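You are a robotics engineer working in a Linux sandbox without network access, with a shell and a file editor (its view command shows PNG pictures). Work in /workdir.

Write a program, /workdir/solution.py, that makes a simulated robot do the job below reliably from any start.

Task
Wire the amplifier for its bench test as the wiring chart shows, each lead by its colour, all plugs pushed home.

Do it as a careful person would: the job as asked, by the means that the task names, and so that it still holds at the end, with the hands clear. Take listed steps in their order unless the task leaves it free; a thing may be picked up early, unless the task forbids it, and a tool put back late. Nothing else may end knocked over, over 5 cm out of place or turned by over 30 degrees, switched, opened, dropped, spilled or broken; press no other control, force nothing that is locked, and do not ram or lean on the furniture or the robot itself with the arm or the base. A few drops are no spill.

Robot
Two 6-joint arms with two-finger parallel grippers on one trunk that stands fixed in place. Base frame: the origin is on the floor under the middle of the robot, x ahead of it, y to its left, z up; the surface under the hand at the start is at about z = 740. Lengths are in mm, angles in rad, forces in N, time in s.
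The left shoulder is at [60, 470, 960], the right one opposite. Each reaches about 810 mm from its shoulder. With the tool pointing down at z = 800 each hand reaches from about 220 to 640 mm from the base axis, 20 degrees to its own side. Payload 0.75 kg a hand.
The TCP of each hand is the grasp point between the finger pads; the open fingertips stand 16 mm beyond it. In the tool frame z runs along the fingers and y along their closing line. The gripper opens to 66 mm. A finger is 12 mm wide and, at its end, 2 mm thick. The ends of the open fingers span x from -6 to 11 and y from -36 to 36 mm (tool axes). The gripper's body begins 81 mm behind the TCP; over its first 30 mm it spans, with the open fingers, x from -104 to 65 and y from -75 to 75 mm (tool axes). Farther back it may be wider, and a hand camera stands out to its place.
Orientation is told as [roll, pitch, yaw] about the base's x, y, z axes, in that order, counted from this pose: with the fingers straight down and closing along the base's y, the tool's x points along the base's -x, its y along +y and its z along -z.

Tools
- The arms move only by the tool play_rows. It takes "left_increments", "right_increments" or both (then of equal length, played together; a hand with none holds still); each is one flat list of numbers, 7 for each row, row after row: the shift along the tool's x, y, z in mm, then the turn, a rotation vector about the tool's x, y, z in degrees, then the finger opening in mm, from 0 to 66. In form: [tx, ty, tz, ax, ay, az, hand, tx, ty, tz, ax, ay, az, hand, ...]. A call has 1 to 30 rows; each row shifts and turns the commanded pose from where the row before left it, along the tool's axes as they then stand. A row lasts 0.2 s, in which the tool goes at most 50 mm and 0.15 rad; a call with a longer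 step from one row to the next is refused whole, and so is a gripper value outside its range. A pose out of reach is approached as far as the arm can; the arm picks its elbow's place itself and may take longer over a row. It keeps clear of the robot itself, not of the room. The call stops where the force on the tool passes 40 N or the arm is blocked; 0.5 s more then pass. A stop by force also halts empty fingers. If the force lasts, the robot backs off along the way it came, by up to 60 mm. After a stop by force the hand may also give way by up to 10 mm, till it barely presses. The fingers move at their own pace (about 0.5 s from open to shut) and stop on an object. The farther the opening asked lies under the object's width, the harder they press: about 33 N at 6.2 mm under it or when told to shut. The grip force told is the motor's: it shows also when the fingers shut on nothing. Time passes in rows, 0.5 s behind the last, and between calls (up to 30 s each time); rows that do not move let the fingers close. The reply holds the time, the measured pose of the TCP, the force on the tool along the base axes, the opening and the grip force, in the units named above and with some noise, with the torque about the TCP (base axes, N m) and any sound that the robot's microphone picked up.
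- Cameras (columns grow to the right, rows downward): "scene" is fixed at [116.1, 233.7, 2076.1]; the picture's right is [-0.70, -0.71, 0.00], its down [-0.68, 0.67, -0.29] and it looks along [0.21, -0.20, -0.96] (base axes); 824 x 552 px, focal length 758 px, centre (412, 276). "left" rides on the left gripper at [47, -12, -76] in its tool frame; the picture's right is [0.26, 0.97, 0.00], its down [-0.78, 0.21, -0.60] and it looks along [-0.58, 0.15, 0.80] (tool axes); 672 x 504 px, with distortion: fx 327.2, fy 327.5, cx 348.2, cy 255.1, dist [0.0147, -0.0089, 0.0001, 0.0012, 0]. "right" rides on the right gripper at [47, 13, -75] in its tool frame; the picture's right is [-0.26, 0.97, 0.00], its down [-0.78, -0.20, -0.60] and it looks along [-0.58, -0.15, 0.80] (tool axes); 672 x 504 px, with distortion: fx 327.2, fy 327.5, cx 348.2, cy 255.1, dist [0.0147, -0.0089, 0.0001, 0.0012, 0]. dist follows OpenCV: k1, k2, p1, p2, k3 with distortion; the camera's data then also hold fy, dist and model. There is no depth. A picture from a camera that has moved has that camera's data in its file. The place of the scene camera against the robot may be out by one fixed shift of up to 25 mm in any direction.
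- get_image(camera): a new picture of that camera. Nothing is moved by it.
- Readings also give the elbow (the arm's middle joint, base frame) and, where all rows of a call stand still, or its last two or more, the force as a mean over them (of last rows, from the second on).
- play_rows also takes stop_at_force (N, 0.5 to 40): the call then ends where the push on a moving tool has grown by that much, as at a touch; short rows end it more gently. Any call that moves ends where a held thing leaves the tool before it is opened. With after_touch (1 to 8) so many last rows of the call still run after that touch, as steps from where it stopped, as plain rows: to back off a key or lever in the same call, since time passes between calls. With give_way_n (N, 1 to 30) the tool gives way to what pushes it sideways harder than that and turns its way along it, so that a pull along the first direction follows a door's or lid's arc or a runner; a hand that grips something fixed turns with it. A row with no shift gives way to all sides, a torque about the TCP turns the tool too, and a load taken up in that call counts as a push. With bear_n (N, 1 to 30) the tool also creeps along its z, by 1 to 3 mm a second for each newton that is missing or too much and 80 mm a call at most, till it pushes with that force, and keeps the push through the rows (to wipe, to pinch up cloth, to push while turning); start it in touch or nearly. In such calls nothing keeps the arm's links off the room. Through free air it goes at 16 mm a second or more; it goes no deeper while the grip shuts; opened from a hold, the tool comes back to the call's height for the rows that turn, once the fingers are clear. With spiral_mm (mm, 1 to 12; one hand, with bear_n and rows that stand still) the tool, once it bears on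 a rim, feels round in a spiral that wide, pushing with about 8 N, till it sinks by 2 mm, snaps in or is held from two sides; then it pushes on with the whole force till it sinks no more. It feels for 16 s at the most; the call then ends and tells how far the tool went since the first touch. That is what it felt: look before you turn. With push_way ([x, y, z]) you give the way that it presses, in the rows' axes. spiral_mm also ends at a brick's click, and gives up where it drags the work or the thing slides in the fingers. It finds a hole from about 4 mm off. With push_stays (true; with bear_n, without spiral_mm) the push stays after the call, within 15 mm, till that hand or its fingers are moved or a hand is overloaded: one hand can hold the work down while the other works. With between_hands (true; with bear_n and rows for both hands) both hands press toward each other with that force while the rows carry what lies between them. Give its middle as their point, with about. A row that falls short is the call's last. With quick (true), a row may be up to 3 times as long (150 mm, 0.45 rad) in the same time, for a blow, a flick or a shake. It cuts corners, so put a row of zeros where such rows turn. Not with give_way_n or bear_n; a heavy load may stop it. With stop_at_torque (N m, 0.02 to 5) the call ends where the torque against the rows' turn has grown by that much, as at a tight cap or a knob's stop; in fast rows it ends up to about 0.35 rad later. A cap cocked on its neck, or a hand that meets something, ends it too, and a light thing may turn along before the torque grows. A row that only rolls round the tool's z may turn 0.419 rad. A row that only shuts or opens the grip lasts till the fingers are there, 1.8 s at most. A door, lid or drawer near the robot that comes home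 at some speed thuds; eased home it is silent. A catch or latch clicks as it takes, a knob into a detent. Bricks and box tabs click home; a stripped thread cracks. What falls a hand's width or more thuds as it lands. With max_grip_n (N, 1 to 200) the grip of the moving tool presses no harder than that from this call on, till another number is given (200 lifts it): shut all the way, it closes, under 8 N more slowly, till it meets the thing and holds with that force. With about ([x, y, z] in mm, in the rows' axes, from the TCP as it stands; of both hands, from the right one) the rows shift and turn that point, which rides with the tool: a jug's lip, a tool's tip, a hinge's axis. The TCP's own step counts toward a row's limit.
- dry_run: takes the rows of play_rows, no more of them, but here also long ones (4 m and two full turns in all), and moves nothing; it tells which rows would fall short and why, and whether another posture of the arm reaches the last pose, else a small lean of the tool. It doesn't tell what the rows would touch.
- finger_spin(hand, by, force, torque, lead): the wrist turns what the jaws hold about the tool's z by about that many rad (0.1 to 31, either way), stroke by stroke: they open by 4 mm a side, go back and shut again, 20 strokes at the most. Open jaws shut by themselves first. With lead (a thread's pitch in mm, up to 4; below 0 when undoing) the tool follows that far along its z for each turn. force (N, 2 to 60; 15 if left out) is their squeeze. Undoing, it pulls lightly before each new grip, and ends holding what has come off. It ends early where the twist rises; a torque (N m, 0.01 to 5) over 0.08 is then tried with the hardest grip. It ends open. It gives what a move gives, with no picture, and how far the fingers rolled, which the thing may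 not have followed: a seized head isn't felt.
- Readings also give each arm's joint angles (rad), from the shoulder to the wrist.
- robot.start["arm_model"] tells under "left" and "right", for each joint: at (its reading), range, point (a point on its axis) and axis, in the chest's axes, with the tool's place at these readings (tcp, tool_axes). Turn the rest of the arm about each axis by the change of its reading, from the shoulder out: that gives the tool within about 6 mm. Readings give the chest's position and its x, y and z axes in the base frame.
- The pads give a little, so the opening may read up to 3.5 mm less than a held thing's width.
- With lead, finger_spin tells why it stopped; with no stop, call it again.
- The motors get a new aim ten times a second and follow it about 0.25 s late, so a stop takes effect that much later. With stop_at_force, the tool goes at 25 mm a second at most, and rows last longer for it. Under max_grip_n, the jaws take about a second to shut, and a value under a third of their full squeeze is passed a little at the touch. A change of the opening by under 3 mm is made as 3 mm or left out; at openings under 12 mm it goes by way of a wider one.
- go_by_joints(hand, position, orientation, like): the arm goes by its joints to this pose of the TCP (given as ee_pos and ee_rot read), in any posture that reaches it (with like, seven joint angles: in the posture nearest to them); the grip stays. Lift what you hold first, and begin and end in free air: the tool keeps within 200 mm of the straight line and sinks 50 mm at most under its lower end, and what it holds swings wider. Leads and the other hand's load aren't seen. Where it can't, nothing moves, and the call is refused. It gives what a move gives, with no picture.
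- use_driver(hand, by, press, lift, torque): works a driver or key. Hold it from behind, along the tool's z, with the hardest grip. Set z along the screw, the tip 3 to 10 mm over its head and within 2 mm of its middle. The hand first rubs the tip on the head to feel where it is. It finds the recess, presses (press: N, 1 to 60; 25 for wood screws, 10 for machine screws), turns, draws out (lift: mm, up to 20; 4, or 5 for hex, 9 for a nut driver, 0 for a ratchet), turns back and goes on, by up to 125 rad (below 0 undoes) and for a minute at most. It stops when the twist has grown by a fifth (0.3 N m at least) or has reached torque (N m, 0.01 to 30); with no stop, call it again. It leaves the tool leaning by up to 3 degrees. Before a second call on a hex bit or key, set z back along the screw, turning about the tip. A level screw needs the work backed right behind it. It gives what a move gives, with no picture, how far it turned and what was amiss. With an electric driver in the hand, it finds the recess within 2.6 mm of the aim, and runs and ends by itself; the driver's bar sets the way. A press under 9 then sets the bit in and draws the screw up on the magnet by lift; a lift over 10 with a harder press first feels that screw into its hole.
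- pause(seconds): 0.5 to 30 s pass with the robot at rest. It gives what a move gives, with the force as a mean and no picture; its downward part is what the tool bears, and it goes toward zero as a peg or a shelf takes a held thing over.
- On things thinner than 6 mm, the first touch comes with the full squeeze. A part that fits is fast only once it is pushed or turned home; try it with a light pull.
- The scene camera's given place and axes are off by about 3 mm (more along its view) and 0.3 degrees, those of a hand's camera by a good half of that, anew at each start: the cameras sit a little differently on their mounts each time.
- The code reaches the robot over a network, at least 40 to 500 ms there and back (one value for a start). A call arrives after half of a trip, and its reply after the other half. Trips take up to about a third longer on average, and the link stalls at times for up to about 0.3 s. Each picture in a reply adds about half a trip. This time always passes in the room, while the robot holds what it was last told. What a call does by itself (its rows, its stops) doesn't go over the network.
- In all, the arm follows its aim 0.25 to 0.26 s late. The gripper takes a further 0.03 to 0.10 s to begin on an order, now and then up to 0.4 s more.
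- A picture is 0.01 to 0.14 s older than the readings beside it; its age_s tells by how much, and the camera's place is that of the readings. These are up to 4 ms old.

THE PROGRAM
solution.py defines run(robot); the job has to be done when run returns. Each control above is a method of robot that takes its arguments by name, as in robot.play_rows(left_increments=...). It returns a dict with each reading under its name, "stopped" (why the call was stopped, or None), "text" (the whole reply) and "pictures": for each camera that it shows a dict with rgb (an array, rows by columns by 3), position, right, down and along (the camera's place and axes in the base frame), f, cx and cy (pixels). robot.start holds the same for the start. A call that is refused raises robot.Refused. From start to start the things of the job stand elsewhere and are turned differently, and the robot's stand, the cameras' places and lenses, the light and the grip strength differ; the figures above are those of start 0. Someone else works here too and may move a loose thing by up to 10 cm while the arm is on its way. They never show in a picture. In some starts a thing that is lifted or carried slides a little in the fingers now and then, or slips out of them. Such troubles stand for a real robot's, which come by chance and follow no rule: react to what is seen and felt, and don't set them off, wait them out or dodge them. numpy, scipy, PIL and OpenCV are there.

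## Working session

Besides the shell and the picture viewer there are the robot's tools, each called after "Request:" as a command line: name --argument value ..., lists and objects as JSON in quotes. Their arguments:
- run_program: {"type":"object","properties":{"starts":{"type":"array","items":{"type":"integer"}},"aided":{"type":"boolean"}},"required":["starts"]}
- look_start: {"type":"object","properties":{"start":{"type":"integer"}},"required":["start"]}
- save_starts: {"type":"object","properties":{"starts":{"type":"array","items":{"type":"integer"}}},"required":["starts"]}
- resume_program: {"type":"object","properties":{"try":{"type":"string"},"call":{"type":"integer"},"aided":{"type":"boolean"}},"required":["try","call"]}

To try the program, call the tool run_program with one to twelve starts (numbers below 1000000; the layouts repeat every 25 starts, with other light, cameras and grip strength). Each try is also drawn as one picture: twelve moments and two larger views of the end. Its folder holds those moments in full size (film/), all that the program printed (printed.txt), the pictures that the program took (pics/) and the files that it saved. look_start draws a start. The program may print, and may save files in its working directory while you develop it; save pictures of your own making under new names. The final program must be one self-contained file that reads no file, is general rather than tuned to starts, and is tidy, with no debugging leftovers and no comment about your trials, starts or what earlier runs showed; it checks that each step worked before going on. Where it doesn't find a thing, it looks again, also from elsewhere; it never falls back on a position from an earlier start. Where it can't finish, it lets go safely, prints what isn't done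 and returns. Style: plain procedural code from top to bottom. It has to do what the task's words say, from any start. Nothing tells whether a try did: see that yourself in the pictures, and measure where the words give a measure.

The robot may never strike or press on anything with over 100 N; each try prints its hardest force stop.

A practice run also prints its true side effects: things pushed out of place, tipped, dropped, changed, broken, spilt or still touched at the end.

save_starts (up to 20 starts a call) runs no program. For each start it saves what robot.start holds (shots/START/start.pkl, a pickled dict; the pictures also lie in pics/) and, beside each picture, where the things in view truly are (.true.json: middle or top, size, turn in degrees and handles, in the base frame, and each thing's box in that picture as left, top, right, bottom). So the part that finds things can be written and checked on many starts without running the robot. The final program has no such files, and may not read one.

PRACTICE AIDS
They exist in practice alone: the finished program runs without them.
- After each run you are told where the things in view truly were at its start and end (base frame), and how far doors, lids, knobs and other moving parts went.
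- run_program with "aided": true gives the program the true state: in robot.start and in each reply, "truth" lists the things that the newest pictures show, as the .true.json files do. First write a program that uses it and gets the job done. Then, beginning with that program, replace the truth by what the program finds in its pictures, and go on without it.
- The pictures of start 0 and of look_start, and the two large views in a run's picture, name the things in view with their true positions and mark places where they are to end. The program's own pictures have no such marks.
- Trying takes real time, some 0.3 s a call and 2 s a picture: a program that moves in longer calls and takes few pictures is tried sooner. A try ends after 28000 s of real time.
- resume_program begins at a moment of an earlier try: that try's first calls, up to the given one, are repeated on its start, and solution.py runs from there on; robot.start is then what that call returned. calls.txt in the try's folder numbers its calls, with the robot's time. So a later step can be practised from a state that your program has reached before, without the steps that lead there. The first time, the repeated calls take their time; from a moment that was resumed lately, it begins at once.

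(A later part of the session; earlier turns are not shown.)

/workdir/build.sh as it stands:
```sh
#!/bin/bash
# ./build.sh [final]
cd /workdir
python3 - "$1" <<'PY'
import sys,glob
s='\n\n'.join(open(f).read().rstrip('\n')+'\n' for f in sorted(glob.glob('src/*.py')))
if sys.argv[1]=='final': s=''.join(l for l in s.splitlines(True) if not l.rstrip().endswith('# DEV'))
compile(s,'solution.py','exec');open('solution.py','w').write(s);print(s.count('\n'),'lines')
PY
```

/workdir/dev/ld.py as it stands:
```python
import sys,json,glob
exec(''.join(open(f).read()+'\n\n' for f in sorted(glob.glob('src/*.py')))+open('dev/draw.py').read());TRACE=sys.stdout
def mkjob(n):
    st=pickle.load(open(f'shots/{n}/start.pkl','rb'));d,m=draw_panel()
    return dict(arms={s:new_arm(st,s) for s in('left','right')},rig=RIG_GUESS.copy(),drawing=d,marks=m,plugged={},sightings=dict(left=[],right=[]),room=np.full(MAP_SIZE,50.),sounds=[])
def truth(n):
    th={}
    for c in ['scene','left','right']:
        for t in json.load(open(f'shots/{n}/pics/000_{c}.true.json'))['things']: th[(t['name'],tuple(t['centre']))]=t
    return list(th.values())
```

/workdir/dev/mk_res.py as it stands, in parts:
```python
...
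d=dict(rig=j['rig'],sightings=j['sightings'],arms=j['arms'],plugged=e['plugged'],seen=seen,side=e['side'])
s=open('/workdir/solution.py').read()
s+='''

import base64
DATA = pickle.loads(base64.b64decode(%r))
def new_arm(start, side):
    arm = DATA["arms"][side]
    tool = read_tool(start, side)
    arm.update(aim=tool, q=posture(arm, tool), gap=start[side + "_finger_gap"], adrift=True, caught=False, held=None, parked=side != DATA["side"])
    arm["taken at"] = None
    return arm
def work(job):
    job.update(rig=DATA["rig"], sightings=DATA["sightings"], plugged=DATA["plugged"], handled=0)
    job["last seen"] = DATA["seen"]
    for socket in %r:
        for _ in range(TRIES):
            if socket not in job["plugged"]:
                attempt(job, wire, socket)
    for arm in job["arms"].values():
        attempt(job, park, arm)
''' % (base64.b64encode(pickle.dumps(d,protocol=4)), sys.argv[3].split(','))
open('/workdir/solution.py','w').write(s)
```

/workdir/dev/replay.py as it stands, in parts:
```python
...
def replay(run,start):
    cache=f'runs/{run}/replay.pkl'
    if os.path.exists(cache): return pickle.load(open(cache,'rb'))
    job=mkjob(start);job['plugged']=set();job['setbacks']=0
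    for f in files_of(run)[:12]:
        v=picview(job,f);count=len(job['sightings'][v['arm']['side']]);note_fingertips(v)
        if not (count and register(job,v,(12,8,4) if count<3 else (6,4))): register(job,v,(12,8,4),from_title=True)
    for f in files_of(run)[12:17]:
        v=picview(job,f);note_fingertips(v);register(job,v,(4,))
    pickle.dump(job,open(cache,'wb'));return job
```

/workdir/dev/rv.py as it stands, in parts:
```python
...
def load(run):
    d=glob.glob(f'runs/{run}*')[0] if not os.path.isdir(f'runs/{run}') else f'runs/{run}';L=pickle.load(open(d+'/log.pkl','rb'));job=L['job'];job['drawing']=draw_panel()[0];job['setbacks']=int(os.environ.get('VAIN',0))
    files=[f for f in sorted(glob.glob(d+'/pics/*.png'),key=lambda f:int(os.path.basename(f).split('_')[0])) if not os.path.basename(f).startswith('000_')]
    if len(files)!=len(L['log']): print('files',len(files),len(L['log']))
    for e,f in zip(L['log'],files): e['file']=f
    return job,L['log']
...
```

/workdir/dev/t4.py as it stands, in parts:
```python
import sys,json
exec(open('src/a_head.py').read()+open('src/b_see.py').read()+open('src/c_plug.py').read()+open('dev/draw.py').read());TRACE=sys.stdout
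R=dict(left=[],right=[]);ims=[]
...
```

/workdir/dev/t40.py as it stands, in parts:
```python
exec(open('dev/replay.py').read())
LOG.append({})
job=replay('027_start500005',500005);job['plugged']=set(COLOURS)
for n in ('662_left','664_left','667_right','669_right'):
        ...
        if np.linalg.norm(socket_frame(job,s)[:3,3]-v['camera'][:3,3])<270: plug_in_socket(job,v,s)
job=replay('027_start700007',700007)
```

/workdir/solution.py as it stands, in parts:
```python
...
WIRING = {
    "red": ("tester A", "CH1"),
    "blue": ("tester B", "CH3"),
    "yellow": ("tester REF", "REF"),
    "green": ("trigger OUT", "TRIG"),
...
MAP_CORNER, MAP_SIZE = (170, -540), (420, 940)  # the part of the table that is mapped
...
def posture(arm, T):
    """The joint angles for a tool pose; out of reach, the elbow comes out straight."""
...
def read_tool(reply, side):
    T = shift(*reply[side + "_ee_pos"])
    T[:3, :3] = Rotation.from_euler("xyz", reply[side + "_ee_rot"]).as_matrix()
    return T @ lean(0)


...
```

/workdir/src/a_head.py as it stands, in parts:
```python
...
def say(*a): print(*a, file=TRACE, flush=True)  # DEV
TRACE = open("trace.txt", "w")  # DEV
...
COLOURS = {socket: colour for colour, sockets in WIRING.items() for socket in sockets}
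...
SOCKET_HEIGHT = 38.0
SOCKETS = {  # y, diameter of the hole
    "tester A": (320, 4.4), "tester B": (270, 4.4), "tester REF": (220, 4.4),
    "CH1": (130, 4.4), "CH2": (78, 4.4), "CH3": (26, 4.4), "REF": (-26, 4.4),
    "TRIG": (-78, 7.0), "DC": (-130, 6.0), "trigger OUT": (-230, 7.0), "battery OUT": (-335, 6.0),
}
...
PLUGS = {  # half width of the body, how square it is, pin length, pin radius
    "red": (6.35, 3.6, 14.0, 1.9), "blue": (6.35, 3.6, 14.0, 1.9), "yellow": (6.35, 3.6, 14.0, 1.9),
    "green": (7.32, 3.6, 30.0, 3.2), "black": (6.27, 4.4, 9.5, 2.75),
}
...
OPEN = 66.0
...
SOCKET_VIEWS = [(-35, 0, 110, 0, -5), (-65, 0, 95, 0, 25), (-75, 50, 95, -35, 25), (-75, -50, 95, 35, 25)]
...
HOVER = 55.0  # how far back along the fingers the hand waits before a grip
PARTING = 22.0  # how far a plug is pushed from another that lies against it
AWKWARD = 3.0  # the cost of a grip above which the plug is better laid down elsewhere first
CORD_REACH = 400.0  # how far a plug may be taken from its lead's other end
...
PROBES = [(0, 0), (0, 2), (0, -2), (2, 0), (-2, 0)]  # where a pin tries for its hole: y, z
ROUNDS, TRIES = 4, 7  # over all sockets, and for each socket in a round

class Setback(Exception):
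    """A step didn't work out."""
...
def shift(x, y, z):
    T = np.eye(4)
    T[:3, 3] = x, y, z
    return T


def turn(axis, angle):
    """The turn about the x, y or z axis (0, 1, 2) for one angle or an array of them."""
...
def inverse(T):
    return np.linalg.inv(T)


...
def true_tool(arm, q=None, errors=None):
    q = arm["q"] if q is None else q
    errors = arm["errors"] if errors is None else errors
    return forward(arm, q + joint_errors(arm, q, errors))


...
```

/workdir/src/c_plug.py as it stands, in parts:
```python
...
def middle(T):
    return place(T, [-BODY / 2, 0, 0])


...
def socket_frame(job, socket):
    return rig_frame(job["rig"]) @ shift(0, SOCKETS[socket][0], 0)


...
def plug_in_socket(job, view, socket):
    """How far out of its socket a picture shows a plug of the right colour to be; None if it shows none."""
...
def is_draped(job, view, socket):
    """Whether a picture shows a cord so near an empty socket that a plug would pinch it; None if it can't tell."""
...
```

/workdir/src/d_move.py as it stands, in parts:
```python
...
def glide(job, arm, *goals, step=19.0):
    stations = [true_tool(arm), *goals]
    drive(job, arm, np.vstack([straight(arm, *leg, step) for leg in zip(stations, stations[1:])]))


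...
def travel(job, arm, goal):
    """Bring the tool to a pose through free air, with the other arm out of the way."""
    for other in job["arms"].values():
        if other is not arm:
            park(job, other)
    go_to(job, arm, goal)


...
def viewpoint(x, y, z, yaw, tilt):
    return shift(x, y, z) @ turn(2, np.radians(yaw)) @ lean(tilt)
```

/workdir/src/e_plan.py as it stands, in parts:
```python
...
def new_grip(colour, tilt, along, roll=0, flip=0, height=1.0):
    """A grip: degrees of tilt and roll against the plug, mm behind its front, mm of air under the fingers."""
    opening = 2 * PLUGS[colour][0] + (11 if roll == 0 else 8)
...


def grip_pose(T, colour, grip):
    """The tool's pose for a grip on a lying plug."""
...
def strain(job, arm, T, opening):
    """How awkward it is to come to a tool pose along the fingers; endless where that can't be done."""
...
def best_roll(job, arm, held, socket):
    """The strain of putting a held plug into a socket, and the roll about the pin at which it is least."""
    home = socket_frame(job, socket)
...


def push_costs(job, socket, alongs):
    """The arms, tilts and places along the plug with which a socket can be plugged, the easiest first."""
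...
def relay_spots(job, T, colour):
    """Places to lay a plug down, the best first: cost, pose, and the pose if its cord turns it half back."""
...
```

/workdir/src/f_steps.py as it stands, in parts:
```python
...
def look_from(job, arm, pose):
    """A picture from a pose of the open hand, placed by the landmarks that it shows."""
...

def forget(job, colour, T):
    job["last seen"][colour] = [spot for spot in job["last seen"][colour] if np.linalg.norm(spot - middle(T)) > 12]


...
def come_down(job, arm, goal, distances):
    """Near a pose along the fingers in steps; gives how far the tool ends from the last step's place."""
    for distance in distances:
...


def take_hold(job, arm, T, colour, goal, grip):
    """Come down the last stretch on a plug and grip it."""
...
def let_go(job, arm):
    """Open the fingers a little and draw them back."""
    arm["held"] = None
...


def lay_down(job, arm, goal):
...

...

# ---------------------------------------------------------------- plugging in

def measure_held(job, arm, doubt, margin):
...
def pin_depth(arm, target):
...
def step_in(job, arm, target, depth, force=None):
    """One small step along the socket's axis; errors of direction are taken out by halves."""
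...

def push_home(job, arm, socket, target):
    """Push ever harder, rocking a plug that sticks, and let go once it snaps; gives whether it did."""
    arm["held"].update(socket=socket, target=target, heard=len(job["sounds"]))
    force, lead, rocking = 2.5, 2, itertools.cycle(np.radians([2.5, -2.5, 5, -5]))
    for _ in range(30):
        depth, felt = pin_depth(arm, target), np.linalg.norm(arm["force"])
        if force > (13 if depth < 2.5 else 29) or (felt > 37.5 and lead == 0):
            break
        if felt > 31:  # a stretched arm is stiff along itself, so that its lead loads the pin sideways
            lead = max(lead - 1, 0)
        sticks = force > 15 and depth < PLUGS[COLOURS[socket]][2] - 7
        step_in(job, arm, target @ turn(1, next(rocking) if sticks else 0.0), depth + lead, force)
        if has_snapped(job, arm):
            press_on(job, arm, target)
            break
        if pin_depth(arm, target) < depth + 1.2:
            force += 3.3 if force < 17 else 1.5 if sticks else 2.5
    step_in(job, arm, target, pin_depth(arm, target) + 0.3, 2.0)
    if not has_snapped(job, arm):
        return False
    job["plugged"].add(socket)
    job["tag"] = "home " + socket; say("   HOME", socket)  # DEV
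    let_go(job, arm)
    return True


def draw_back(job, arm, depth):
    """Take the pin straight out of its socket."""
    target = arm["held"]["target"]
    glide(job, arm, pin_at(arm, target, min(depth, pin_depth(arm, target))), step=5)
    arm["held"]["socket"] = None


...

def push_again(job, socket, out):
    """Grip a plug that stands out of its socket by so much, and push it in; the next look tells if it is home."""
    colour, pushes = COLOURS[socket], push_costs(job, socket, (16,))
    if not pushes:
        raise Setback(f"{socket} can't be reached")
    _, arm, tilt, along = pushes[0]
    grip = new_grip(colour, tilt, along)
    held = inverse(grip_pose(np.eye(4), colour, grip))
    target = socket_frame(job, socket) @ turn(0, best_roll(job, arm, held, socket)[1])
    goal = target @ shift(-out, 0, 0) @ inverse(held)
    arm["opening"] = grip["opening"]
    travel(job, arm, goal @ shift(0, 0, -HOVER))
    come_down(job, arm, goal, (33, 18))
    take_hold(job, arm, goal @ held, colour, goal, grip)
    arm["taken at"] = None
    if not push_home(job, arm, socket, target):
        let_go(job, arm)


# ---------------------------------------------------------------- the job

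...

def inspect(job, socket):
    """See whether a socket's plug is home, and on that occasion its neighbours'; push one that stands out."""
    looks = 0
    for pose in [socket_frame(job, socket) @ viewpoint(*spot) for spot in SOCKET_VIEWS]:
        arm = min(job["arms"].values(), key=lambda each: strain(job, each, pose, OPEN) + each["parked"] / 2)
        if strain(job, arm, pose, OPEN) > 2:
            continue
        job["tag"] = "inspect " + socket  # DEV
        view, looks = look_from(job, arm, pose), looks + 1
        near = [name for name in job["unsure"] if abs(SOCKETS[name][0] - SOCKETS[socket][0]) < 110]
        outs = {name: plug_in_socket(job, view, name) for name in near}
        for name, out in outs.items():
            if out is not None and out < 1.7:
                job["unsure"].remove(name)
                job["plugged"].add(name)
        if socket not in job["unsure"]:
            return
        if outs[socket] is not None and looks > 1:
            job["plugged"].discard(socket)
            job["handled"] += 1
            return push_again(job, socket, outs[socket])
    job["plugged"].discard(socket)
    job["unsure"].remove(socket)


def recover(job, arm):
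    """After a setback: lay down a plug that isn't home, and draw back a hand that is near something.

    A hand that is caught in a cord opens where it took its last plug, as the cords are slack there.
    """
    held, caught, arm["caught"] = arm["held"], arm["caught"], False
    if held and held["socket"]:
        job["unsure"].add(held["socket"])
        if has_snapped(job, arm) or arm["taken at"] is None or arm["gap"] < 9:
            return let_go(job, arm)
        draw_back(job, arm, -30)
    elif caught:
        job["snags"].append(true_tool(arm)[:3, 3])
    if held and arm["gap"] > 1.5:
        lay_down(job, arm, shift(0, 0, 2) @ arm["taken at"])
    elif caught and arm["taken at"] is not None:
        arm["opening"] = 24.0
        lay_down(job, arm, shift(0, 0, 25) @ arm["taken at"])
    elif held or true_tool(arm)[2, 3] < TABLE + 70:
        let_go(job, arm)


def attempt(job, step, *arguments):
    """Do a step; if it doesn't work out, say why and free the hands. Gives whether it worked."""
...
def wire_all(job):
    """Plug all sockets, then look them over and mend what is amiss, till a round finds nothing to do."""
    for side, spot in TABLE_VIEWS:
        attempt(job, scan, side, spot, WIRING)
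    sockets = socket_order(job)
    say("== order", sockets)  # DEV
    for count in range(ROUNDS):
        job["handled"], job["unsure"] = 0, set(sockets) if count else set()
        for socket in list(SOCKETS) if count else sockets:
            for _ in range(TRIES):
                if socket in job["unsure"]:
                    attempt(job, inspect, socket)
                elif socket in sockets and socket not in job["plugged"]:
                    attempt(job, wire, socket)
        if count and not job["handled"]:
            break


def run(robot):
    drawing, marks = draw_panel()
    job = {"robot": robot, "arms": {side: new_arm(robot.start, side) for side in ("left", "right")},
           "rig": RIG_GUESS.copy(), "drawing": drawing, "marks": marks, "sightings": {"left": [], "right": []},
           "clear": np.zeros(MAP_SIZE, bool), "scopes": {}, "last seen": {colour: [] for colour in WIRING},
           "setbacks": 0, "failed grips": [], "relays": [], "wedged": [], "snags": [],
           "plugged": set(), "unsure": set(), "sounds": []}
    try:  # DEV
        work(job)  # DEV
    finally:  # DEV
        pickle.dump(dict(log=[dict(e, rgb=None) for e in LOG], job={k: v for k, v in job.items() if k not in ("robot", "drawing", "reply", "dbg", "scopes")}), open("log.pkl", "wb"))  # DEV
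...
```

View /workdir/v/a.png

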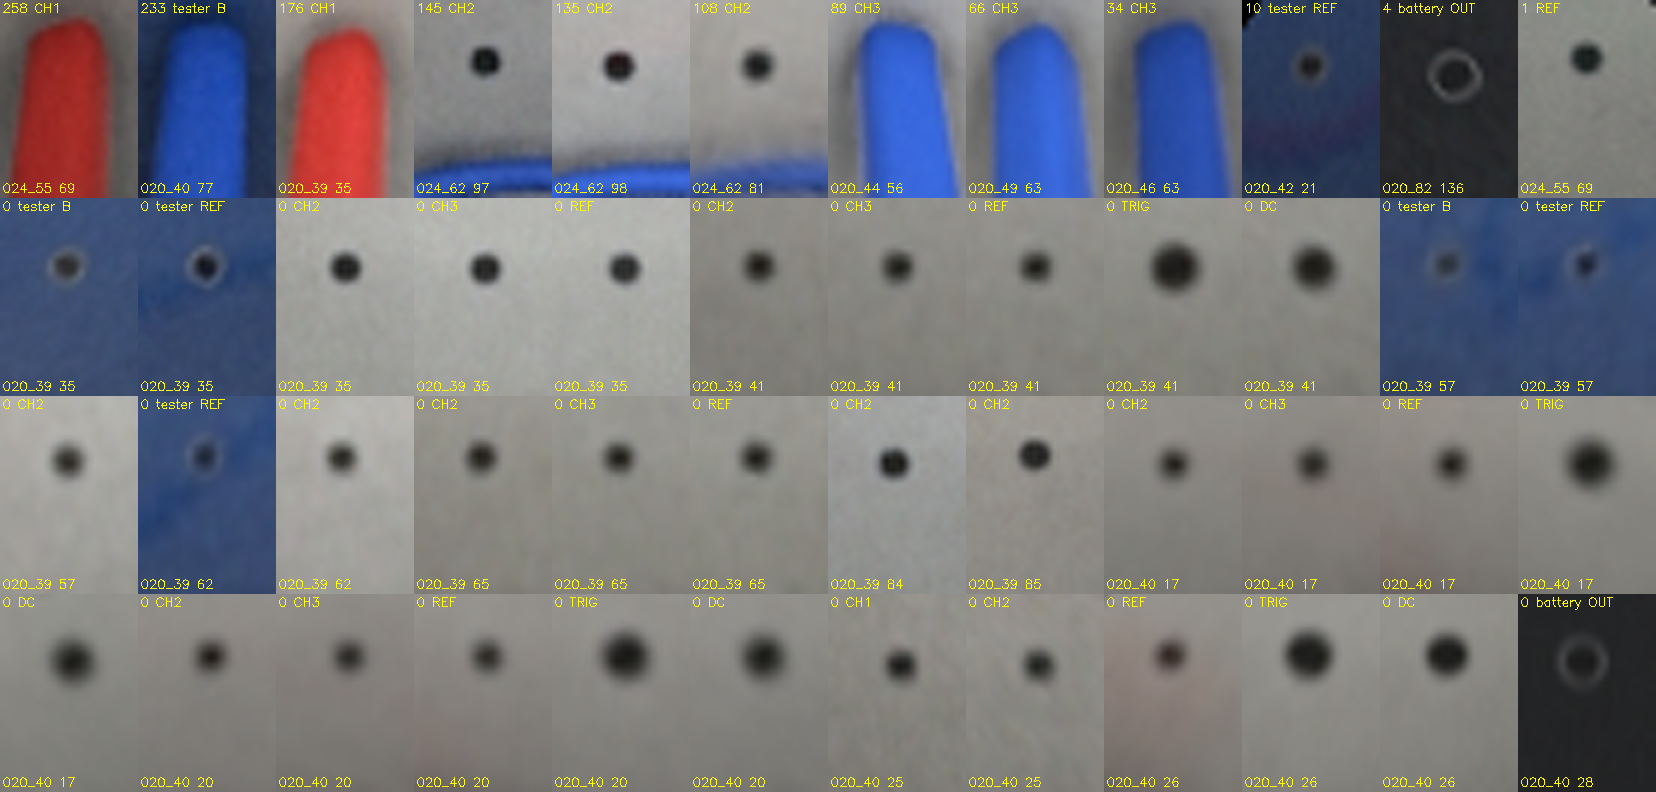

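```bash
cd /workdir && python3 - <<'PY'
def sub(f,a,b):
    s=open(f).read(); assert s.count(a)==1,(f,a,s.count(a)); open(f,'w').write(s.replace(a,b))
F='src/f_steps.py'
s=open(F).read()
i=s.index('def push_again('); j=s.index('# ---------------------------------------------------------------- the job')
print(s[i:j]); i2=s.index('def inspect('); print(s[i2:s.index('def recover(')])
sub(F,s[i:j],'''def grip_in_socket(job, socket, out):
    """Grip a plug that stands out of its socket by so much; gives the arm, the grip and the socket as it sees it."""
    colour, pushes = COLOURS[socket], push_costs(job, socket, (16,))
    if not pushes:
        raise Setback(f"{socket} can't be reached")
    _, arm, tilt, along = pushes[0]
    grip = new_grip(colour, tilt, along)
    held = inverse(grip_pose(np.eye(4), colour, grip))
    target = socket_frame(job, socket) @ turn(0, best_roll(job, arm, held, socket)[1])
    goal = target @ shift(-out, 0, 0) @ inverse(held)
    arm["opening"] = grip["opening"]
    travel(job, arm, goal @ shift(0, 0, -HOVER))
    come_down(job, arm, goal, (33, 18))
    take_hold(job, arm, goal @ held, colour, goal, grip)
    arm["held"].update(socket=socket, target=target, heard=len(job["sounds"]))
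    arm["taken at"] = None
    return arm, grip, target


def push_again(job, socket, out):
    """Push in a plug that stands out of its socket; the next look tells if it is home."""
    job["pushed again"].append(socket)
    arm, _, target = grip_in_socket(job, socket, out)
    if not push_home(job, arm, socket, target, hardest=29 if out > SEATED else 22):
        let_go(job, arm)


def unplug(job, socket, out):
    """Pull out a plug that pushing doesn't seat, and lay it down, so that its socket can be cleared."""
    colour = COLOURS[socket]
    job["pushed again"] = [other for other in job["pushed again"] if other != socket]
    arm, grip, _ = grip_in_socket(job, socket, out)
    lying = socket_frame(job, socket) @ shift(-100, 0, PLUGS[colour][0] - SOCKET_HEIGHT)
    spot = min([laid for _, laid, _ in relay_spots(job, lying, colour)[:20]] + [lying],
               key=lambda laid: max(strain(job, arm, grip_pose(laid, colour, grip), grip["opening"]), 1.5))
    arm["taken at"] = grip_pose(spot, colour, grip)
    draw_back(job, arm, -30)
    job["unsure"].remove(socket)
    job["last seen"][colour].append(middle(spot))
    lay_down(job, arm, arm["taken at"])


''')
sub(F,'def push_home(job, arm, socket, target):','def push_home(job, arm, socket, target, hardest=29):')
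sub(F,'(13 if depth < 2.5 else 29)','(13 if depth < 2.5 else hardest)')
sub(F,'''    """Take the pin straight out of its socket."""
    target = arm["held"]["target"]
''','''    """Take the pin straight out of its socket, pulling ever harder while it sticks."""
    target, force = arm["held"]["target"], 6.0
    while pin_depth(arm, target) > 3:
        if force > 32:
            raise Setback("the plug is stuck")
        before = pin_depth(arm, target)
        step_in(job, arm, target, before - 2, -force)
        force += 2.5 if pin_depth(arm, target) > before - 1.2 else 0
''')
sub(F,'''# ---------------------------------------------------------------- plugging in
''','''def rake(job, socket):
    """Set the shut fingers down close before a socket, and draw the cords that lie there away from the front."""
    colour = COLOURS[socket]
    lying = socket_frame(job, socket) @ shift(0, 0, PLUGS[colour][0] - SOCKET_HEIGHT)
    strokes = [[grip_pose(lying, colour, dict(new_grip(colour, tilt, along), opening=0)) for along in RAKE]
               for tilt in (22, 30)]
    cost, arm, (near, far) = min(((sum(strain(job, arm, T, 0) for T in stroke), arm, stroke)
                                  for arm in job["arms"].values() for stroke in strokes), key=lambda way: way[0])
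    say("== rake", socket, arm["side"], cost)  # DEV
    if cost == np.inf:
        raise Setback(f"the cord at {socket} can't be reached")
    arm["opening"] = 0.0
    travel(job, arm, near @ shift(0, 0, -HOVER))
    if come_down(job, arm, near, (30, 16, 8, 2, 0))[2] < -8:
        raise Setback(f"something is in the fingers' way at {socket}")
    glide(job, arm, far, far @ shift(0, 0, -HOVER), step=10)


# ---------------------------------------------------------------- plugging in
''')
sub(F,'''def forget(job, colour, T):''','''def socket_views(job, socket, spots):
    """Pictures of a socket, one after another, each by the arm that gets there more easily."""
    for pose in [socket_frame(job, socket) @ viewpoint(*spot) for spot in spots]:
        arm = min(job["arms"].values(), key=lambda each: strain(job, each, pose, OPEN) + each["parked"] / 2)
        if strain(job, arm, pose, OPEN) <= 2:
            job["tag"] = "inspect " + socket  # DEV
            yield look_from(job, arm, pose)


def forget(job, colour, T):''')
s=open(F).read()
sub(F,s[s.index('def inspect('):s.index('def recover(')],'''def clear_socket(job, socket):
    """See that an empty socket has no cord before it, and rake away one that is there."""
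    for _ in range(3):
        views = socket_views(job, socket, SOCKET_VIEWS[1:])
        view = next((view for view in views if is_draped(job, view, socket) is not None), None)
        say("   drape", socket, view and view["drape"][socket][0])  # DEV
        if view is None or not is_draped(job, view, socket):
            return
        if plug_in_socket(job, view, socket) is not None:
            job["unsure"].add(socket)
            return
        job["handled"] += 1
        rake(job, socket)


def inspect(job, socket):
    """See whether a socket's plug is home, and on that occasion its neighbours'; mend one that stands out."""
    for count, view in enumerate(socket_views(job, socket, SOCKET_VIEWS)):
        near = [name for name in job["unsure"] if abs(SOCKETS[name][0] - SOCKETS[socket][0]) < 110]
        outs = {name: plug_in_socket(job, view, name) for name in near}
        for name, out in outs.items():
            if out is not None and out < (SEATED if name in job["pushed again"] else SURELY_SEATED):
                job["unsure"].remove(name)
                job["plugged"].add(name)
        if socket not in job["unsure"]:
            return
        if outs[socket] is not None and count:
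            job["plugged"].discard(socket)
            job["handled"] += 1
            mend = push_again if job["pushed again"].count(socket) < 2 else unplug
            return mend(job, socket, outs[socket])
    job["plugged"].discard(socket)
    job["unsure"].remove(socket)


''')
sub(F,'''                elif socket in sockets and socket not in job["plugged"]:
                    attempt(job, wire, socket)
''','''                elif socket in sockets and socket not in job["plugged"]:
                    attempt(job, clear_socket, socket)
                    if socket not in job["unsure"]:
                        attempt(job, wire, socket)
''')
sub(F,'''"wedged": [], "snags": [],
           "plugged": set(),''','''"wedged": [], "snags": [], "pushed again": [],
           "plugged": set(),''')
sub(F,'''        job["snags"].append(true_tool(arm)[:3, 3])
''','''        job["snags"].append(true_tool(arm)[:3, 3])
        job["pushed again"].clear()
''')
sub('src/a_head.py','''AWKWARD = ''','''RAKE = (21.0, 125.0)  # between which distances from a front the fingers rake a cord away
AWKWARD = ''')
sub('src/a_head.py','''ROUNDS, TRIES''','''SURELY_SEATED, SEATED = 0.6, 1.7  # how far out a plug may look: at first, and once it has been pushed again
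ROUNDS, TRIES''')
PY
./build.sh; grep -n "def wire(" -A32 src/f_steps.py
```

```text
def push_again(job, socket, out):
    """Grip a plug that stands out of its socket by so much, and push it in; the next look tells if it is home."""
    colour, pushes = COLOURS[socket], push_costs(job, socket, (16,))
    if not pushes:
        raise Setback(f"{socket} can't be reached")
    _, arm, tilt, along = pushes[0]
    grip = new_grip(colour, tilt, along)
    held = inverse(grip_pose(np.eye(4), colour, grip))
    target = socket_frame(job, socket) @ turn(0, best_roll(job, arm, held, socket)[1])
    goal = target @ shift(-out, 0, 0) @ inverse(held)
    arm["opening"] = grip["opening"]
    travel(job, arm, goal @ shift(0, 0, -HOVER))
    come_down(job, arm, goal, (33, 18))
    take_hold(job, arm, goal @ held, colour, goal, grip)
    arm["taken at"] = None
    if not push_home(job, arm, socket, target):
        let_go(job, arm)



def inspect(job, socket):
    """See whether a socket's plug is home, and on that occasion its neighbours'; push one that stands out."""
    looks = 0
    for pose in [socket_frame(job, socket) @ viewpoint(*spot) for spot in SOCKET_VIEWS]:
        arm = min(job["arms"].values(), key=lambda each: strain(job, each, pose, OPEN) + each["parked"] / 2)
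        if strain(job, arm, pose, OPEN) > 2:
            continue
        job["tag"] = "inspect " + socket  # DEV
        view, looks = look_from(job, arm, pose), looks + 1
        near = [name for name in job["unsure"] if abs(SOCKETS[name][0] - SOCKETS[socket][0]) < 110]
        outs = {name: plug_in_socket(job, view, name) for name in near}
        for name, out in outs.items():
            if out is not None and out < 1.7:
                job["unsure"].remove(name)
                job["plugged"].add(name)
        if socket not in job["unsure"]:
            return
        if outs[socket] is not None and looks > 1:
            job["plugged"].discard(socket)
            job["handled"] += 1
            return push_again(job, socket, outs[socket])
    job["plugged"].discard(socket)
    job["unsure"].remove(socket)



1718 lines
395:def wire(job, socket):
396-    """Put a loose plug of the right colour into the socket, or move it so that it can be taken for that."""
397-    colour, pushes = COLOURS[socket], push_costs(job, socket, (16, 12, 20, 24))
398-    plugs = locate(job, colour)
399-    seam = seam_between(job, plugs, colour)
400-    if seam is not None and job["wedged"].count(colour) < 3:
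401-        say("== wedge", middle(seam), np.degrees(heading(seam)))  # DEV
402-        job["wedged"].append(colour)
403-        job["handled"] += 1
404-        return wedge_apart(job, colour, seam)
405-    plan = choose_plan(job, plugs, socket, pushes)
406-    for last in (False, False, True):
407-        job["failed grips"].append((middle(plan["plug"][-1]["pose"]), plan["grip"]))
408-        plug = hover(job, plan, colour)
409-        worse = crowding(job, plug, colour, plan["grip"]) - crowding(job, plan["plug"], colour, plan["grip"])
410-        say("   crowding %.2f more %.2f" % (crowding(job, plug, colour, plan["grip"]), worse))  # DEV
411-        plan["plug"] = plug
412-        if worse < 0.5 or last:
413-            break
414-        job["failed grips"].pop()
415-        plan = choose_plan(job, [plug], socket, pushes)
416-    job["handled"] += 1
417-    pick(job, plan, colour)
418-    forget(job, colour, plug[-1]["pose"])
419-    job["setbacks"] = 0
420-    if plan["spot"] is None:
421-        plug_in(job, plan["arm"], socket)
422-    else:
423-        lay_down(job, plan["arm"], grip_pose(plan["spot"], colour, plan["grip"]))
424-        job["last seen"][colour].append(middle(plan["spot"]))
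425-        job["relays"].append(socket)
426-    job["failed grips"].pop()
427-
```

```bash
cd /workdir && cat > dev/mk_res2.py <<'PY'
# solution.py that goes on from moments of runs made with the final build; cases are told apart by the clock
exec(open('dev/replay.py').read());TRACE=open(os.devnull,'w')
import base64
os.system('./build.sh')
four=['tester A','tester B','CH1','CH3']
cases=[('027_start700007',700007,238,four,['tester REF','REF'],[]),('027_start700007',700007,306,four,['tester REF','REF'],[]),
       ('026_start107',107,249,four,['tester REF','REF'],[]),('027_start500005',500005,604,list(COLOURS),list(COLOURS),list(COLOURS))]
D=[]
for run,start,call,plugged,todo,unsure in cases:
    j=replay(run,start);clock=float(open(f'runs/{run}/calls.txt').read().splitlines()[call-1].split()[1]);print(run,call,clock)
    D.append(dict(clock=clock,rig=j['rig'],sightings=j['sightings'],arms=j['arms'],plugged=set(plugged),todo=todo,unsure=set(unsure)))
s=open('/workdir/solution.py').read()
s+='''

import base64
CASES = pickle.loads(base64.b64decode(%r))
def case(start): return min(CASES, key=lambda c: abs(c["clock"] - start["clock"]))
def new_arm(start, side):
    arm = case(start)["arms"][side]
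    tool = read_tool(start, side)
    arm.update(aim=tool, q=posture(arm, tool), gap=start[side + "_finger_gap"], adrift=True, caught=False, held=None, parked=False)
    return arm
def work(job):
    DATA = case(job["robot"].start)
    job.update(rig=DATA["rig"], sightings=DATA["sightings"], plugged=DATA["plugged"], handled=0, room=np.full(MAP_SIZE, 50.))
    job["last seen"]["yellow"] = [np.array([335., -93, 746]), np.array([298., -101, 746])]
    for count in range(2):
        job["unsure"] = set(DATA["todo"]) if count else DATA["unsure"]
        for socket in DATA["todo"]:
            for _ in range(TRIES):
                if socket in job["unsure"]:
                    attempt(job, inspect, socket)
                elif socket not in job["plugged"]:
                    attempt(job, clear_socket, socket)
                    if socket not in job["unsure"]:
                        attempt(job, wire, socket)
    for arm in job["arms"].values():
        attempt(job, park, arm)
    print(job["plugged"])
''' % base64.b64encode(pickle.dumps(D,protocol=4))
open('/workdir/solution.py','w').write(s)
PY
python3 dev/mk_res2.py; sed -n 600,613p runs/027_start500005/calls.txt | tr '\n' ';'
```

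```text
1718 lines
027_start700007 238 322.6
027_start700007 306 397.5
026_start107 249 392.8
027_start500005 604 1066.4
600 1057.1 s play_rows;601 1058.7 s play_rows;602 1060.4 s play_rows;603 1063.5 s play_rows;604 1066.4 s play_rows;605 1066.8 s get_image;606 1070.0 s play_rows;607 1070.4 s get_image;608 1074.7 s play_rows;609 1077.8 s play_rows;610 1078.2 s get_image;611 1081.5 s play_rows;612 1081.9 s get_image;613 1085.2 s play_rows;
```

Request:
resume_program --try "027_start700007" --call 238 --aided true

```text
start 700007: the program ran to its end; ended at 464 s after 105 calls; force stops 0; side effects: none; picture: runs/029_start700007/film.png
truly, at the start (base frame, mm): red lead middle [513.0, -50.0, 743.0]; red plug middle [482.0, -186.0, 746.0], turned -24.0 degrees; red plug middle [451.0, -165.0, 746.0], turned 137.0 degrees; blue lead middle [368.0, 157.0, 743.0]; blue plug middle [383.0, 19.0, 746.0], turned 169.0 degrees; blue plug middle [345.0, 20.0, 746.0], turned 8.0 degrees; yellow lead middle [286.0, 37.0, 743.0]; yellow plug middle [335.0, -93.0, 746.0], turned 23.0 degrees; yellow plug middle [298.0, -101.0, 746.0], turned 23.0 degrees; green lead middle [465.0, -447.0, 743.0]; green plug middle [524.0, -313.0, 747.0], turned -10.0 degrees; green plug middle [488.0, -302.0, 747.0], turned 157.0 degrees; black lead middle [306.0, -378.0, 743.0]; black plug middle [346.0, -248.0, 746.0], turned 0.0 degrees; black plug middle [309.0, -242.0, 746.0], turned 160.0 degrees; wiring chart middle [755.0, -214.0, 891.0], turned -93.0 degrees
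truly, at the end (base frame, mm): red lead middle [508.0, 116.0, 754.0]; red plug middle [541.0, 20.0, 778.0], turned -91.0 degrees; red plug middle [541.0, 210.0, 778.0], turned -95.0 degrees; blue lead middle [443.0, 77.0, 764.0]; blue plug middle [541.0, 160.0, 778.0], turned 94.0 degrees; blue plug middle [541.0, -84.0, 778.0], turned -92.0 degrees; yellow lead middle [439.0, -12.0, 759.0]; yellow plug middle [541.0, -136.0, 778.0], turned 110.0 degrees; yellow plug middle [541.0, 110.0, 778.0], turned 89.0 degrees; green lead middle [465.0, -447.0, 743.0]; green plug middle [524.0, -313.0, 747.0], turned -10.0 degrees; green plug middle [488.0, -302.0, 747.0], turned 157.0 degrees; black lead middle [306.0, -378.0, 743.0]; black plug middle [346.0, -248.0, 746.0], turned 0.0 degrees; black plug middle [309.0, -242.0, 746.0], turned 160.0 degrees; finger link middle [368.0, -685.0, 778.0], turned 90.0 degrees
{'tester REF', 'CH3', 'REF', 'CH1', 'tester A', 'tester B'}
```

Request:
resume_program --try "027_start700007" --call 306 --aided true

```text
start 700007: the program ran to its end; ended at 609 s after 170 calls; force stops 3, the hardest at 40 N; side effects: none; picture: runs/030_start700007/film.png
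truly, at the start (base frame, mm): red lead middle [513.0, -50.0, 743.0]; red plug middle [482.0, -186.0, 746.0], turned -24.0 degrees; red plug middle [451.0, -165.0, 746.0], turned 137.0 degrees; blue lead middle [368.0, 157.0, 743.0]; blue plug middle [383.0, 19.0, 746.0], turned 169.0 degrees; blue plug middle [345.0, 20.0, 746.0], turned 8.0 degrees; yellow lead middle [286.0, 37.0, 743.0]; yellow plug middle [335.0, -93.0, 746.0], turned 23.0 degrees; yellow plug middle [298.0, -101.0, 746.0], turned 23.0 degrees; green lead middle [465.0, -447.0, 743.0]; green plug middle [524.0, -313.0, 747.0], turned -10.0 degrees; green plug middle [488.0, -302.0, 747.0], turned 157.0 degrees; black lead middle [306.0, -378.0, 743.0]; black plug middle [346.0, -248.0, 746.0], turned 0.0 degrees; black plug middle [309.0, -242.0, 746.0], turned 160.0 degrees; wiring chart middle [755.0, -214.0, 891.0], turned -93.0 degrees
truly, at the end (base frame, mm): red lead middle [495.0, 116.0, 756.0]; red plug middle [541.0, 20.0, 778.0], turned -90.0 degrees; red plug middle [541.0, 210.0, 778.0], turned -93.0 degrees; blue lead middle [443.0, 78.0, 764.0]; blue plug middle [541.0, 160.0, 778.0], turned 96.0 degrees; blue plug middle [541.0, -84.0, 778.0], turned -93.0 degrees; yellow lead middle [439.0, -12.0, 759.0]; yellow plug middle [541.0, -136.0, 778.0], turned 179.0 degrees; yellow plug middle [541.0, 110.0, 778.0], turned 85.0 degrees; green lead middle [465.0, -447.0, 743.0]; green plug middle [524.0, -313.0, 747.0], turned -10.0 degrees; green plug middle [488.0, -302.0, 747.0], turned 157.0 degrees; black lead middle [306.0, -378.0, 743.0]; black plug middle [346.0, -248.0, 746.0], turned 0.0 degrees; black plug middle [309.0, -242.0, 746.0], turned 160.0 degrees; finger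 link middle [368.0, -685.0, 778.0], turned 90.0 degrees
{'REF', 'CH1', 'CH3', 'tester REF', 'tester B', 'tester A'}
```

Request:
resume_program --try "026_start107" --call 249 --aided true

```text
start 107: the program ran to its end; ended at 551 s after 100 calls; force stops 1, the hardest at 40 N; side effects: none; picture: runs/031_start107/film.png
truly, at the start (base frame, mm): red lead middle [513.0, -50.0, 743.0]; red plug middle [482.0, -186.0, 746.0], turned -24.0 degrees; red plug middle [451.0, -165.0, 746.0], turned 137.0 degrees; blue lead middle [368.0, 157.0, 743.0]; blue plug middle [383.0, 19.0, 746.0], turned 169.0 degrees; blue plug middle [345.0, 20.0, 746.0], turned 8.0 degrees; yellow lead middle [286.0, 37.0, 743.0]; yellow plug middle [335.0, -93.0, 746.0], turned 23.0 degrees; yellow plug middle [298.0, -101.0, 746.0], turned 23.0 degrees; green lead middle [465.0, -447.0, 743.0]; green plug middle [524.0, -313.0, 747.0], turned -10.0 degrees; green plug middle [488.0, -302.0, 747.0], turned 157.0 degrees; black lead middle [306.0, -378.0, 743.0]; black plug middle [346.0, -248.0, 746.0], turned 0.0 degrees; black plug middle [309.0, -242.0, 746.0], turned 160.0 degrees
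truly, at the end (base frame, mm): red lead middle [459.0, 118.0, 754.0]; red plug middle [541.0, 20.0, 778.0], turned -91.0 degrees; red plug middle [541.0, 210.0, 778.0], turned -91.0 degrees; blue lead middle [437.0, 65.0, 764.0]; blue plug middle [541.0, 160.0, 778.0], turned 152.0 degrees; blue plug middle [541.0, -84.0, 778.0], turned -92.0 degrees; yellow lead middle [438.0, -11.0, 761.0]; yellow plug middle [541.0, -136.0, 778.0], turned -110.0 degrees; yellow plug middle [541.0, 110.0, 778.0], turned 87.0 degrees; green lead middle [465.0, -447.0, 743.0]; green plug middle [524.0, -313.0, 747.0], turned -10.0 degrees; green plug middle [488.0, -302.0, 747.0], turned 157.0 degrees; black lead middle [306.0, -378.0, 743.0]; black plug middle [346.0, -248.0, 746.0], turned 0.0 degrees; black plug middle [309.0, -242.0, 746.0], turned 160.0 degrees; finger link middle [368.0, -685.0, 778.0], turned 90.0 degrees
{'CH3', 'REF', 'tester REF', 'tester A', 'CH1', 'tester B'}
```

Request:
resume_program --try "027_start500005" --call 604 --aided true

```text
start 500005: the program ran to its end; ended at 1154 s after 46 calls; force stops 1, the hardest at 40 N; side effects: none; picture: runs/032_start500005/film.png
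truly, at the start (base frame, mm): red lead middle [492.0, 173.0, 743.0]; red plug middle [517.0, 38.0, 746.0], turned 12.0 degrees; red plug middle [479.0, 36.0, 746.0], turned 11.0 degrees; blue lead middle [475.0, 82.0, 743.0]; blue plug middle [517.0, -49.0, 746.0], turned 180.0 degrees; blue plug middle [479.0, -56.0, 746.0], turned 19.0 degrees; yellow lead middle [366.0, 183.0, 743.0]; yellow plug middle [321.0, 53.0, 746.0], turned -17.0 degrees; yellow plug middle [287.0, 70.0, 746.0], turned -17.0 degrees; green lead middle [525.0, -328.0, 743.0]; green plug middle [505.0, -181.0, 747.0], turned 37.0 degrees; green plug middle [473.0, -201.0, 747.0], turned -155.0 degrees; black lead middle [395.0, -440.0, 743.0]; black plug middle [406.0, -305.0, 746.0], turned 13.0 degrees; black plug middle [368.0, -307.0, 746.0], turned 173.0 degrees
truly, at the end (base frame, mm): red lead middle [446.0, 127.0, 762.0]; red plug middle [541.0, 210.0, 778.0], turned 94.0 degrees; red plug middle [541.0, 20.0, 778.0], turned 89.0 degrees; blue lead middle [440.0, 62.0, 764.0]; blue plug middle [541.0, -85.0, 778.0], turned -88.0 degrees; blue plug middle [541.0, 160.0, 778.0], turned 95.0 degrees; yellow lead middle [439.0, -13.0, 760.0]; yellow plug middle [541.0, -136.0, 778.0], turned -88.0 degrees; yellow plug middle [541.0, 110.0, 778.0], turned 92.0 degrees; green lead middle [421.0, -274.0, 757.0]; green plug middle [549.0, -188.0, 778.0], turned 90.0 degrees; green plug middle [549.0, -340.0, 778.0], turned -89.0 degrees; black lead middle [416.0, -344.0, 758.0]; black plug middle [539.0, -445.0, 778.0], turned -89.0 degrees; black plug middle [539.0, -240.0, 778.0], turned -2.0 degrees; finger link middle [368.0, -685.0, 778.0], turned 90.0 degrees
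{'tester A', 'DC', 'trigger OUT', 'battery OUT', 'TRIG', 'tester B', 'CH1', 'REF', 'CH3', 'tester REF'}
```

```bash
cd /workdir && for r in 029_start700007 030_start700007 031_start107 032_start500005; do echo "== $r"; grep -h "drape\|== rake\|in socket\|!!\|HOME\|FAILED\|== direct\|pop" runs/$r/trace.txt | cut -c1-150; done; grep -A32 "== rake" runs/029_start700007/trace.txt | grep -v miss | cut -c1-170 | head -24; python3 - <<'PY'
import cv2,numpy as np,glob,pickle,os
ims=[]
for r in ('029_start700007','030_start700007','031_start107'):
    L=pickle.load(open(f'runs/{r}/log.pkl','rb'))['log'];fs=sorted(glob.glob(f'runs/{r}/pics/*.png'),key=lambda f:int(os.path.basename(f).split('_')[0]))[-len(L):]
    for e,f in zip(L,fs):
        if e['tag'] in('inspect tester REF',):
            im=cv2.resize(cv2.imread(f)[::-1,::-1],None,fx=.5,fy=.5,interpolation=cv2.INTER_AREA);cv2.putText(im,r[:3]+' '+os.path.basename(f),(5,18),0,.6,(0,255,255),2);ims.append(im)
while len(ims)%5: ims.append(0*ims[0])
cv2.imwrite('v/a.png',np.vstack([np.hstack(ims[i:i+5]) for i in range(0,len(ims),5)]))
PY
```

```text
== 029_start700007
   drape tester REF 80
   in socket tester REF [ 0. -0.  0.] agree 0.00
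== rake tester REF left 1.805048245957982
   drape tester REF 65
   in socket tester REF [0. 0. 0.] agree 0.00
== rake tester REF left 1.8044600141951048
   drape tester REF 11
== direct yellow tester REF 1.27 ('left', {'tilt': 20, 'along': 16, 'roll': 0, 'flip': 0, 'height': 1.0, 'opening': 23.7}, 'crowd 0.00')
   HOME tester REF
   drape REF 0
== direct yellow REF 1.48 ('right', {'tilt': 20, 'along': 16, 'roll': 0, 'flip': 0, 'height': 1.0, 'opening': 23.7}, 'crowd 0.00')
   HOME REF
   in socket tester REF [ 0.3  0.  -0.4] agree 1.00
   in socket REF [-0.1 -0.3 -0.5] agree 1.00
== 030_start700007
   drape tester REF 571
   in socket tester REF [-5.4  0.2 -0.4] agree 1.00
   in socket tester REF [-5.4  0.1 -0.5] agree 1.00
   in socket tester REF [-5.3 -0.6 -0.2] agree 1.00
   HOME tester REF
   in socket tester REF [-2.5 -0.4 -0.3] agree 1.00
   in socket tester REF [-2.8 -0.5  0.1] agree 0.97
   in socket tester REF [-2.4 -0.3 -0.4] agree 1.00
   in socket tester REF [-2.7 -0.6 -0.4] agree 0.99
     c61 l t=472 [509.8 107.  786.1] q [ -79  102  109   44   72 -104] lag [  0 -44  -2  -3   1   1] F [4.8, -4.8, -4.3] gap 12.0 pop 
   drape tester REF 141
   in socket tester REF [0. 0. 0.] agree 0.00
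== rake tester REF left 1.8038316933720318
   drape tester REF 0
== direct yellow tester REF 0.93 ('left', {'tilt': 25, 'along': 16, 'roll': 0, 'flip': 0, 'height': 1.0, 'opening': 23.7}, 'crowd 0.00')
   HOME tester REF
   drape REF 0
== direct yellow REF 1.77 ('right', {'tilt': 20, 'along': 16, 'roll': 0, 'flip': 0, 'height': 1.0, 'opening': 23.7}, 'crowd 0.00')
   HOME REF
   in socket tester REF [ 0.1 -0.  -0.6] agree 1.00
   in socket REF [ 0.4 -0.2 -0.9] agree 1.00
== 031_start107
   drape tester REF 145
   in socket tester REF [0. 0. 0.] agree 0.00
== rake tester REF left 1.8013415778236437
   drape tester REF 0
== direct yellow tester REF 1.27 ('left', {'tilt': 20, 'along': 16, 'roll': 0, 'flip': 0, 'height': 1.0, 'opening': 23.7}, 'crowd 0.00')
   HOME tester REF
   drape REF 0
== direct yellow REF 1.38 ('right', {'tilt': 20, 'along': 16, 'roll': 0, 'flip': 0, 'height': 1.0, 'opening': 23.7}, 'crowd 0.00')
   HOME REF
   in socket tester REF [ 0.2  0.1 -0.9] agree 1.00
   in socket REF [ 0.7 -0.2 -0.9] agree 1.00
== 032_start500005
   in socket tester A [ 0.5 -0.  -1.2] agree 1.00
   in socket tester B [ 0.9 -0.7 -0.2] agree 0.98
   in socket tester REF [ 1.2 -0.9  0.1] agree 0.93
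   in socket CH1 [ 0.2  0.2 -0.4] agree 1.00
   in socket CH3 [-1.3 -0.1  0. ] agree 1.00
   in socket TRIG [ 0.3 -0.6 -0.3] agree 0.99
   in socket REF [ 0.8 -0.6 -0.8] agree 1.00
   in socket CH3 [-1.  -0.4 -0.7] agree 0.99
   in socket CH3 [-1.2 -0.  -0.3] agree 1.00
   in socket CH3 [ 0.2 -0.2 -0.6] agree 0.93
   in socket DC [ 0.9 -0.2  0.1] agree 1.00
   in socket trigger OUT [ 0.8 -0.2 -0.9] agree 1.00
   in socket battery OUT [ 0.8 -0.5  0.2] agree 0.99
   in socket tester REF [ 1.  -0.4 -0.1] agree 0.99
   in socket tester B [ 0.9 -0.6 -0.1] agree 0.94
   in socket tester A [ 0.4 -0.1 -1.2] agree 1.00
   in socket CH1 [ 0.3  0.3 -0.5] agree 1.00
   in socket CH3 [-0.1 -0.3  0.2] agree 1.00
   in socket DC [ 0.4 -0.5 -0.4] agree 1.00
   in socket TRIG [ 0.1 -0.6 -0.2] agree 0.98
   in socket REF [ 0.8 -0.5 -1.2] agree 0.98
   in socket trigger OUT [ 0.8 -0.1 -0.9] agree 0.98
   in socket battery OUT [ 0.8 -0.3  0. ] agree 1.00
== rake tester REF left 1.805048245957982
   way 0 straight 2
     c5 l t=330 [503.6 114.6 809.7] q [ -78   96  111   38   79 -100] lag [  3  -7 -13  -7  -6   7] F [-10.4, 9.9, 2.8] gap 0.0  
     c6 l t=331 [513.9 113.6 787. ] q [ -77  103  106   39   76 -100] lag [  5  -8  -9  -6 -13   9] F [-10.4, 9.7, 2.8] gap 0.0  
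     c7 l t=332 [519.4 114.1 773.9] q [-76 106 105  38  74 -98] lag [  2  -3 -19   1   0   0] F [-10.2, 9.0, 3.9] gap 0.0  
     c8 l t=333 [522.4 114.3 766. ] q [-76 108 103  39  73 -99] lag [  2  -4 -19   6   5  -2] F [-11.4, 9.1, 3.9] gap 0.0  
     c9 l t=334 [526.2 112.5 761.4] q [-75 110 101  39  73 -99] lag [  3  -7 -10   4  -6  -2] F [-11.3, 10.7, 2.9] gap 0.0  
     c10 l t=335 [526.6 111.9 760.9] q [-76 111 100  39  73 -98] lag [ 4 -6 -8  5 -9 -2] F [-11.9, 10.4, 5.0] gap 0.0  
   off [-1.2 -1.7 -1.5]
     c11 l t=339 [400.7 112.  807.4] q [ -95   77  147   48   68 -127] lag [ -2 -46   3   2   3   0] F [7.0, -7.9, -5.5] gap 0.0  
   way 0 straight 3
     c12 l t=340 [482.3 115.2 873.6] q [ -83   79  119   42   85 -105] lag [  2  -1 -20  -1   1   7] F [-5.3, 4.9, 1.1] gap 65.5  
   PIC 1 inspect tester REF
   tips [array([243.3, 150.1]), array([459.2, 204.6])] [array([243.1, 150.1]), array([459.3, 204.3])]
   marks 8 good 8 median 0.31 rig [ 549.9 -106.1  778.3    0.5] [ 0.8 -0.2  0.5 -0.9  2.7  0.2  0.2  0.1  0.1  0.3] [-0.7  0.2  1.5]
   drape tester REF 65
   in socket tester REF [0. 0. 0.] agree 0.00
== rake tester REF left 1.8044600141951048
   way 0 straight 2
     c13 l t=342 [506.5 114.7 810.5] q [-78  96 111  38  78 -99] lag [  0   2 -26  -4   4   4] F [-9.9, 10.0, 2.2] gap 0.0  
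     c14 l t=344 [515.  113.8 786.6] q [-77 103 106  39  76 -99] lag [  1  -1 -23   0  -3   6] F [-11.0, 9.7, 3.3] gap 0.0  
     c15 l t=344 [520.1 113.2 774. ] q [-76 106 104  39  75 -99] lag [  3  -2 -21  -7  -4  11] F [-9.8, 8.1, 3.3] gap 0.0  
     c16 l t=346 [523.5 113.1 766.1] q [-76 109 102  39  74 -99] lag [  2  -4 -18  -7  -2  11] F [-10.5, 9.2, 3.9] gap 0.0  
     c17 l t=346 [525.  112.1 762.1] q [-76 110 101  39  73 -99] lag [  4  -2 -18  -6  -3  11] F [-10.9, 9.8, 4.6] gap 0.0  
```

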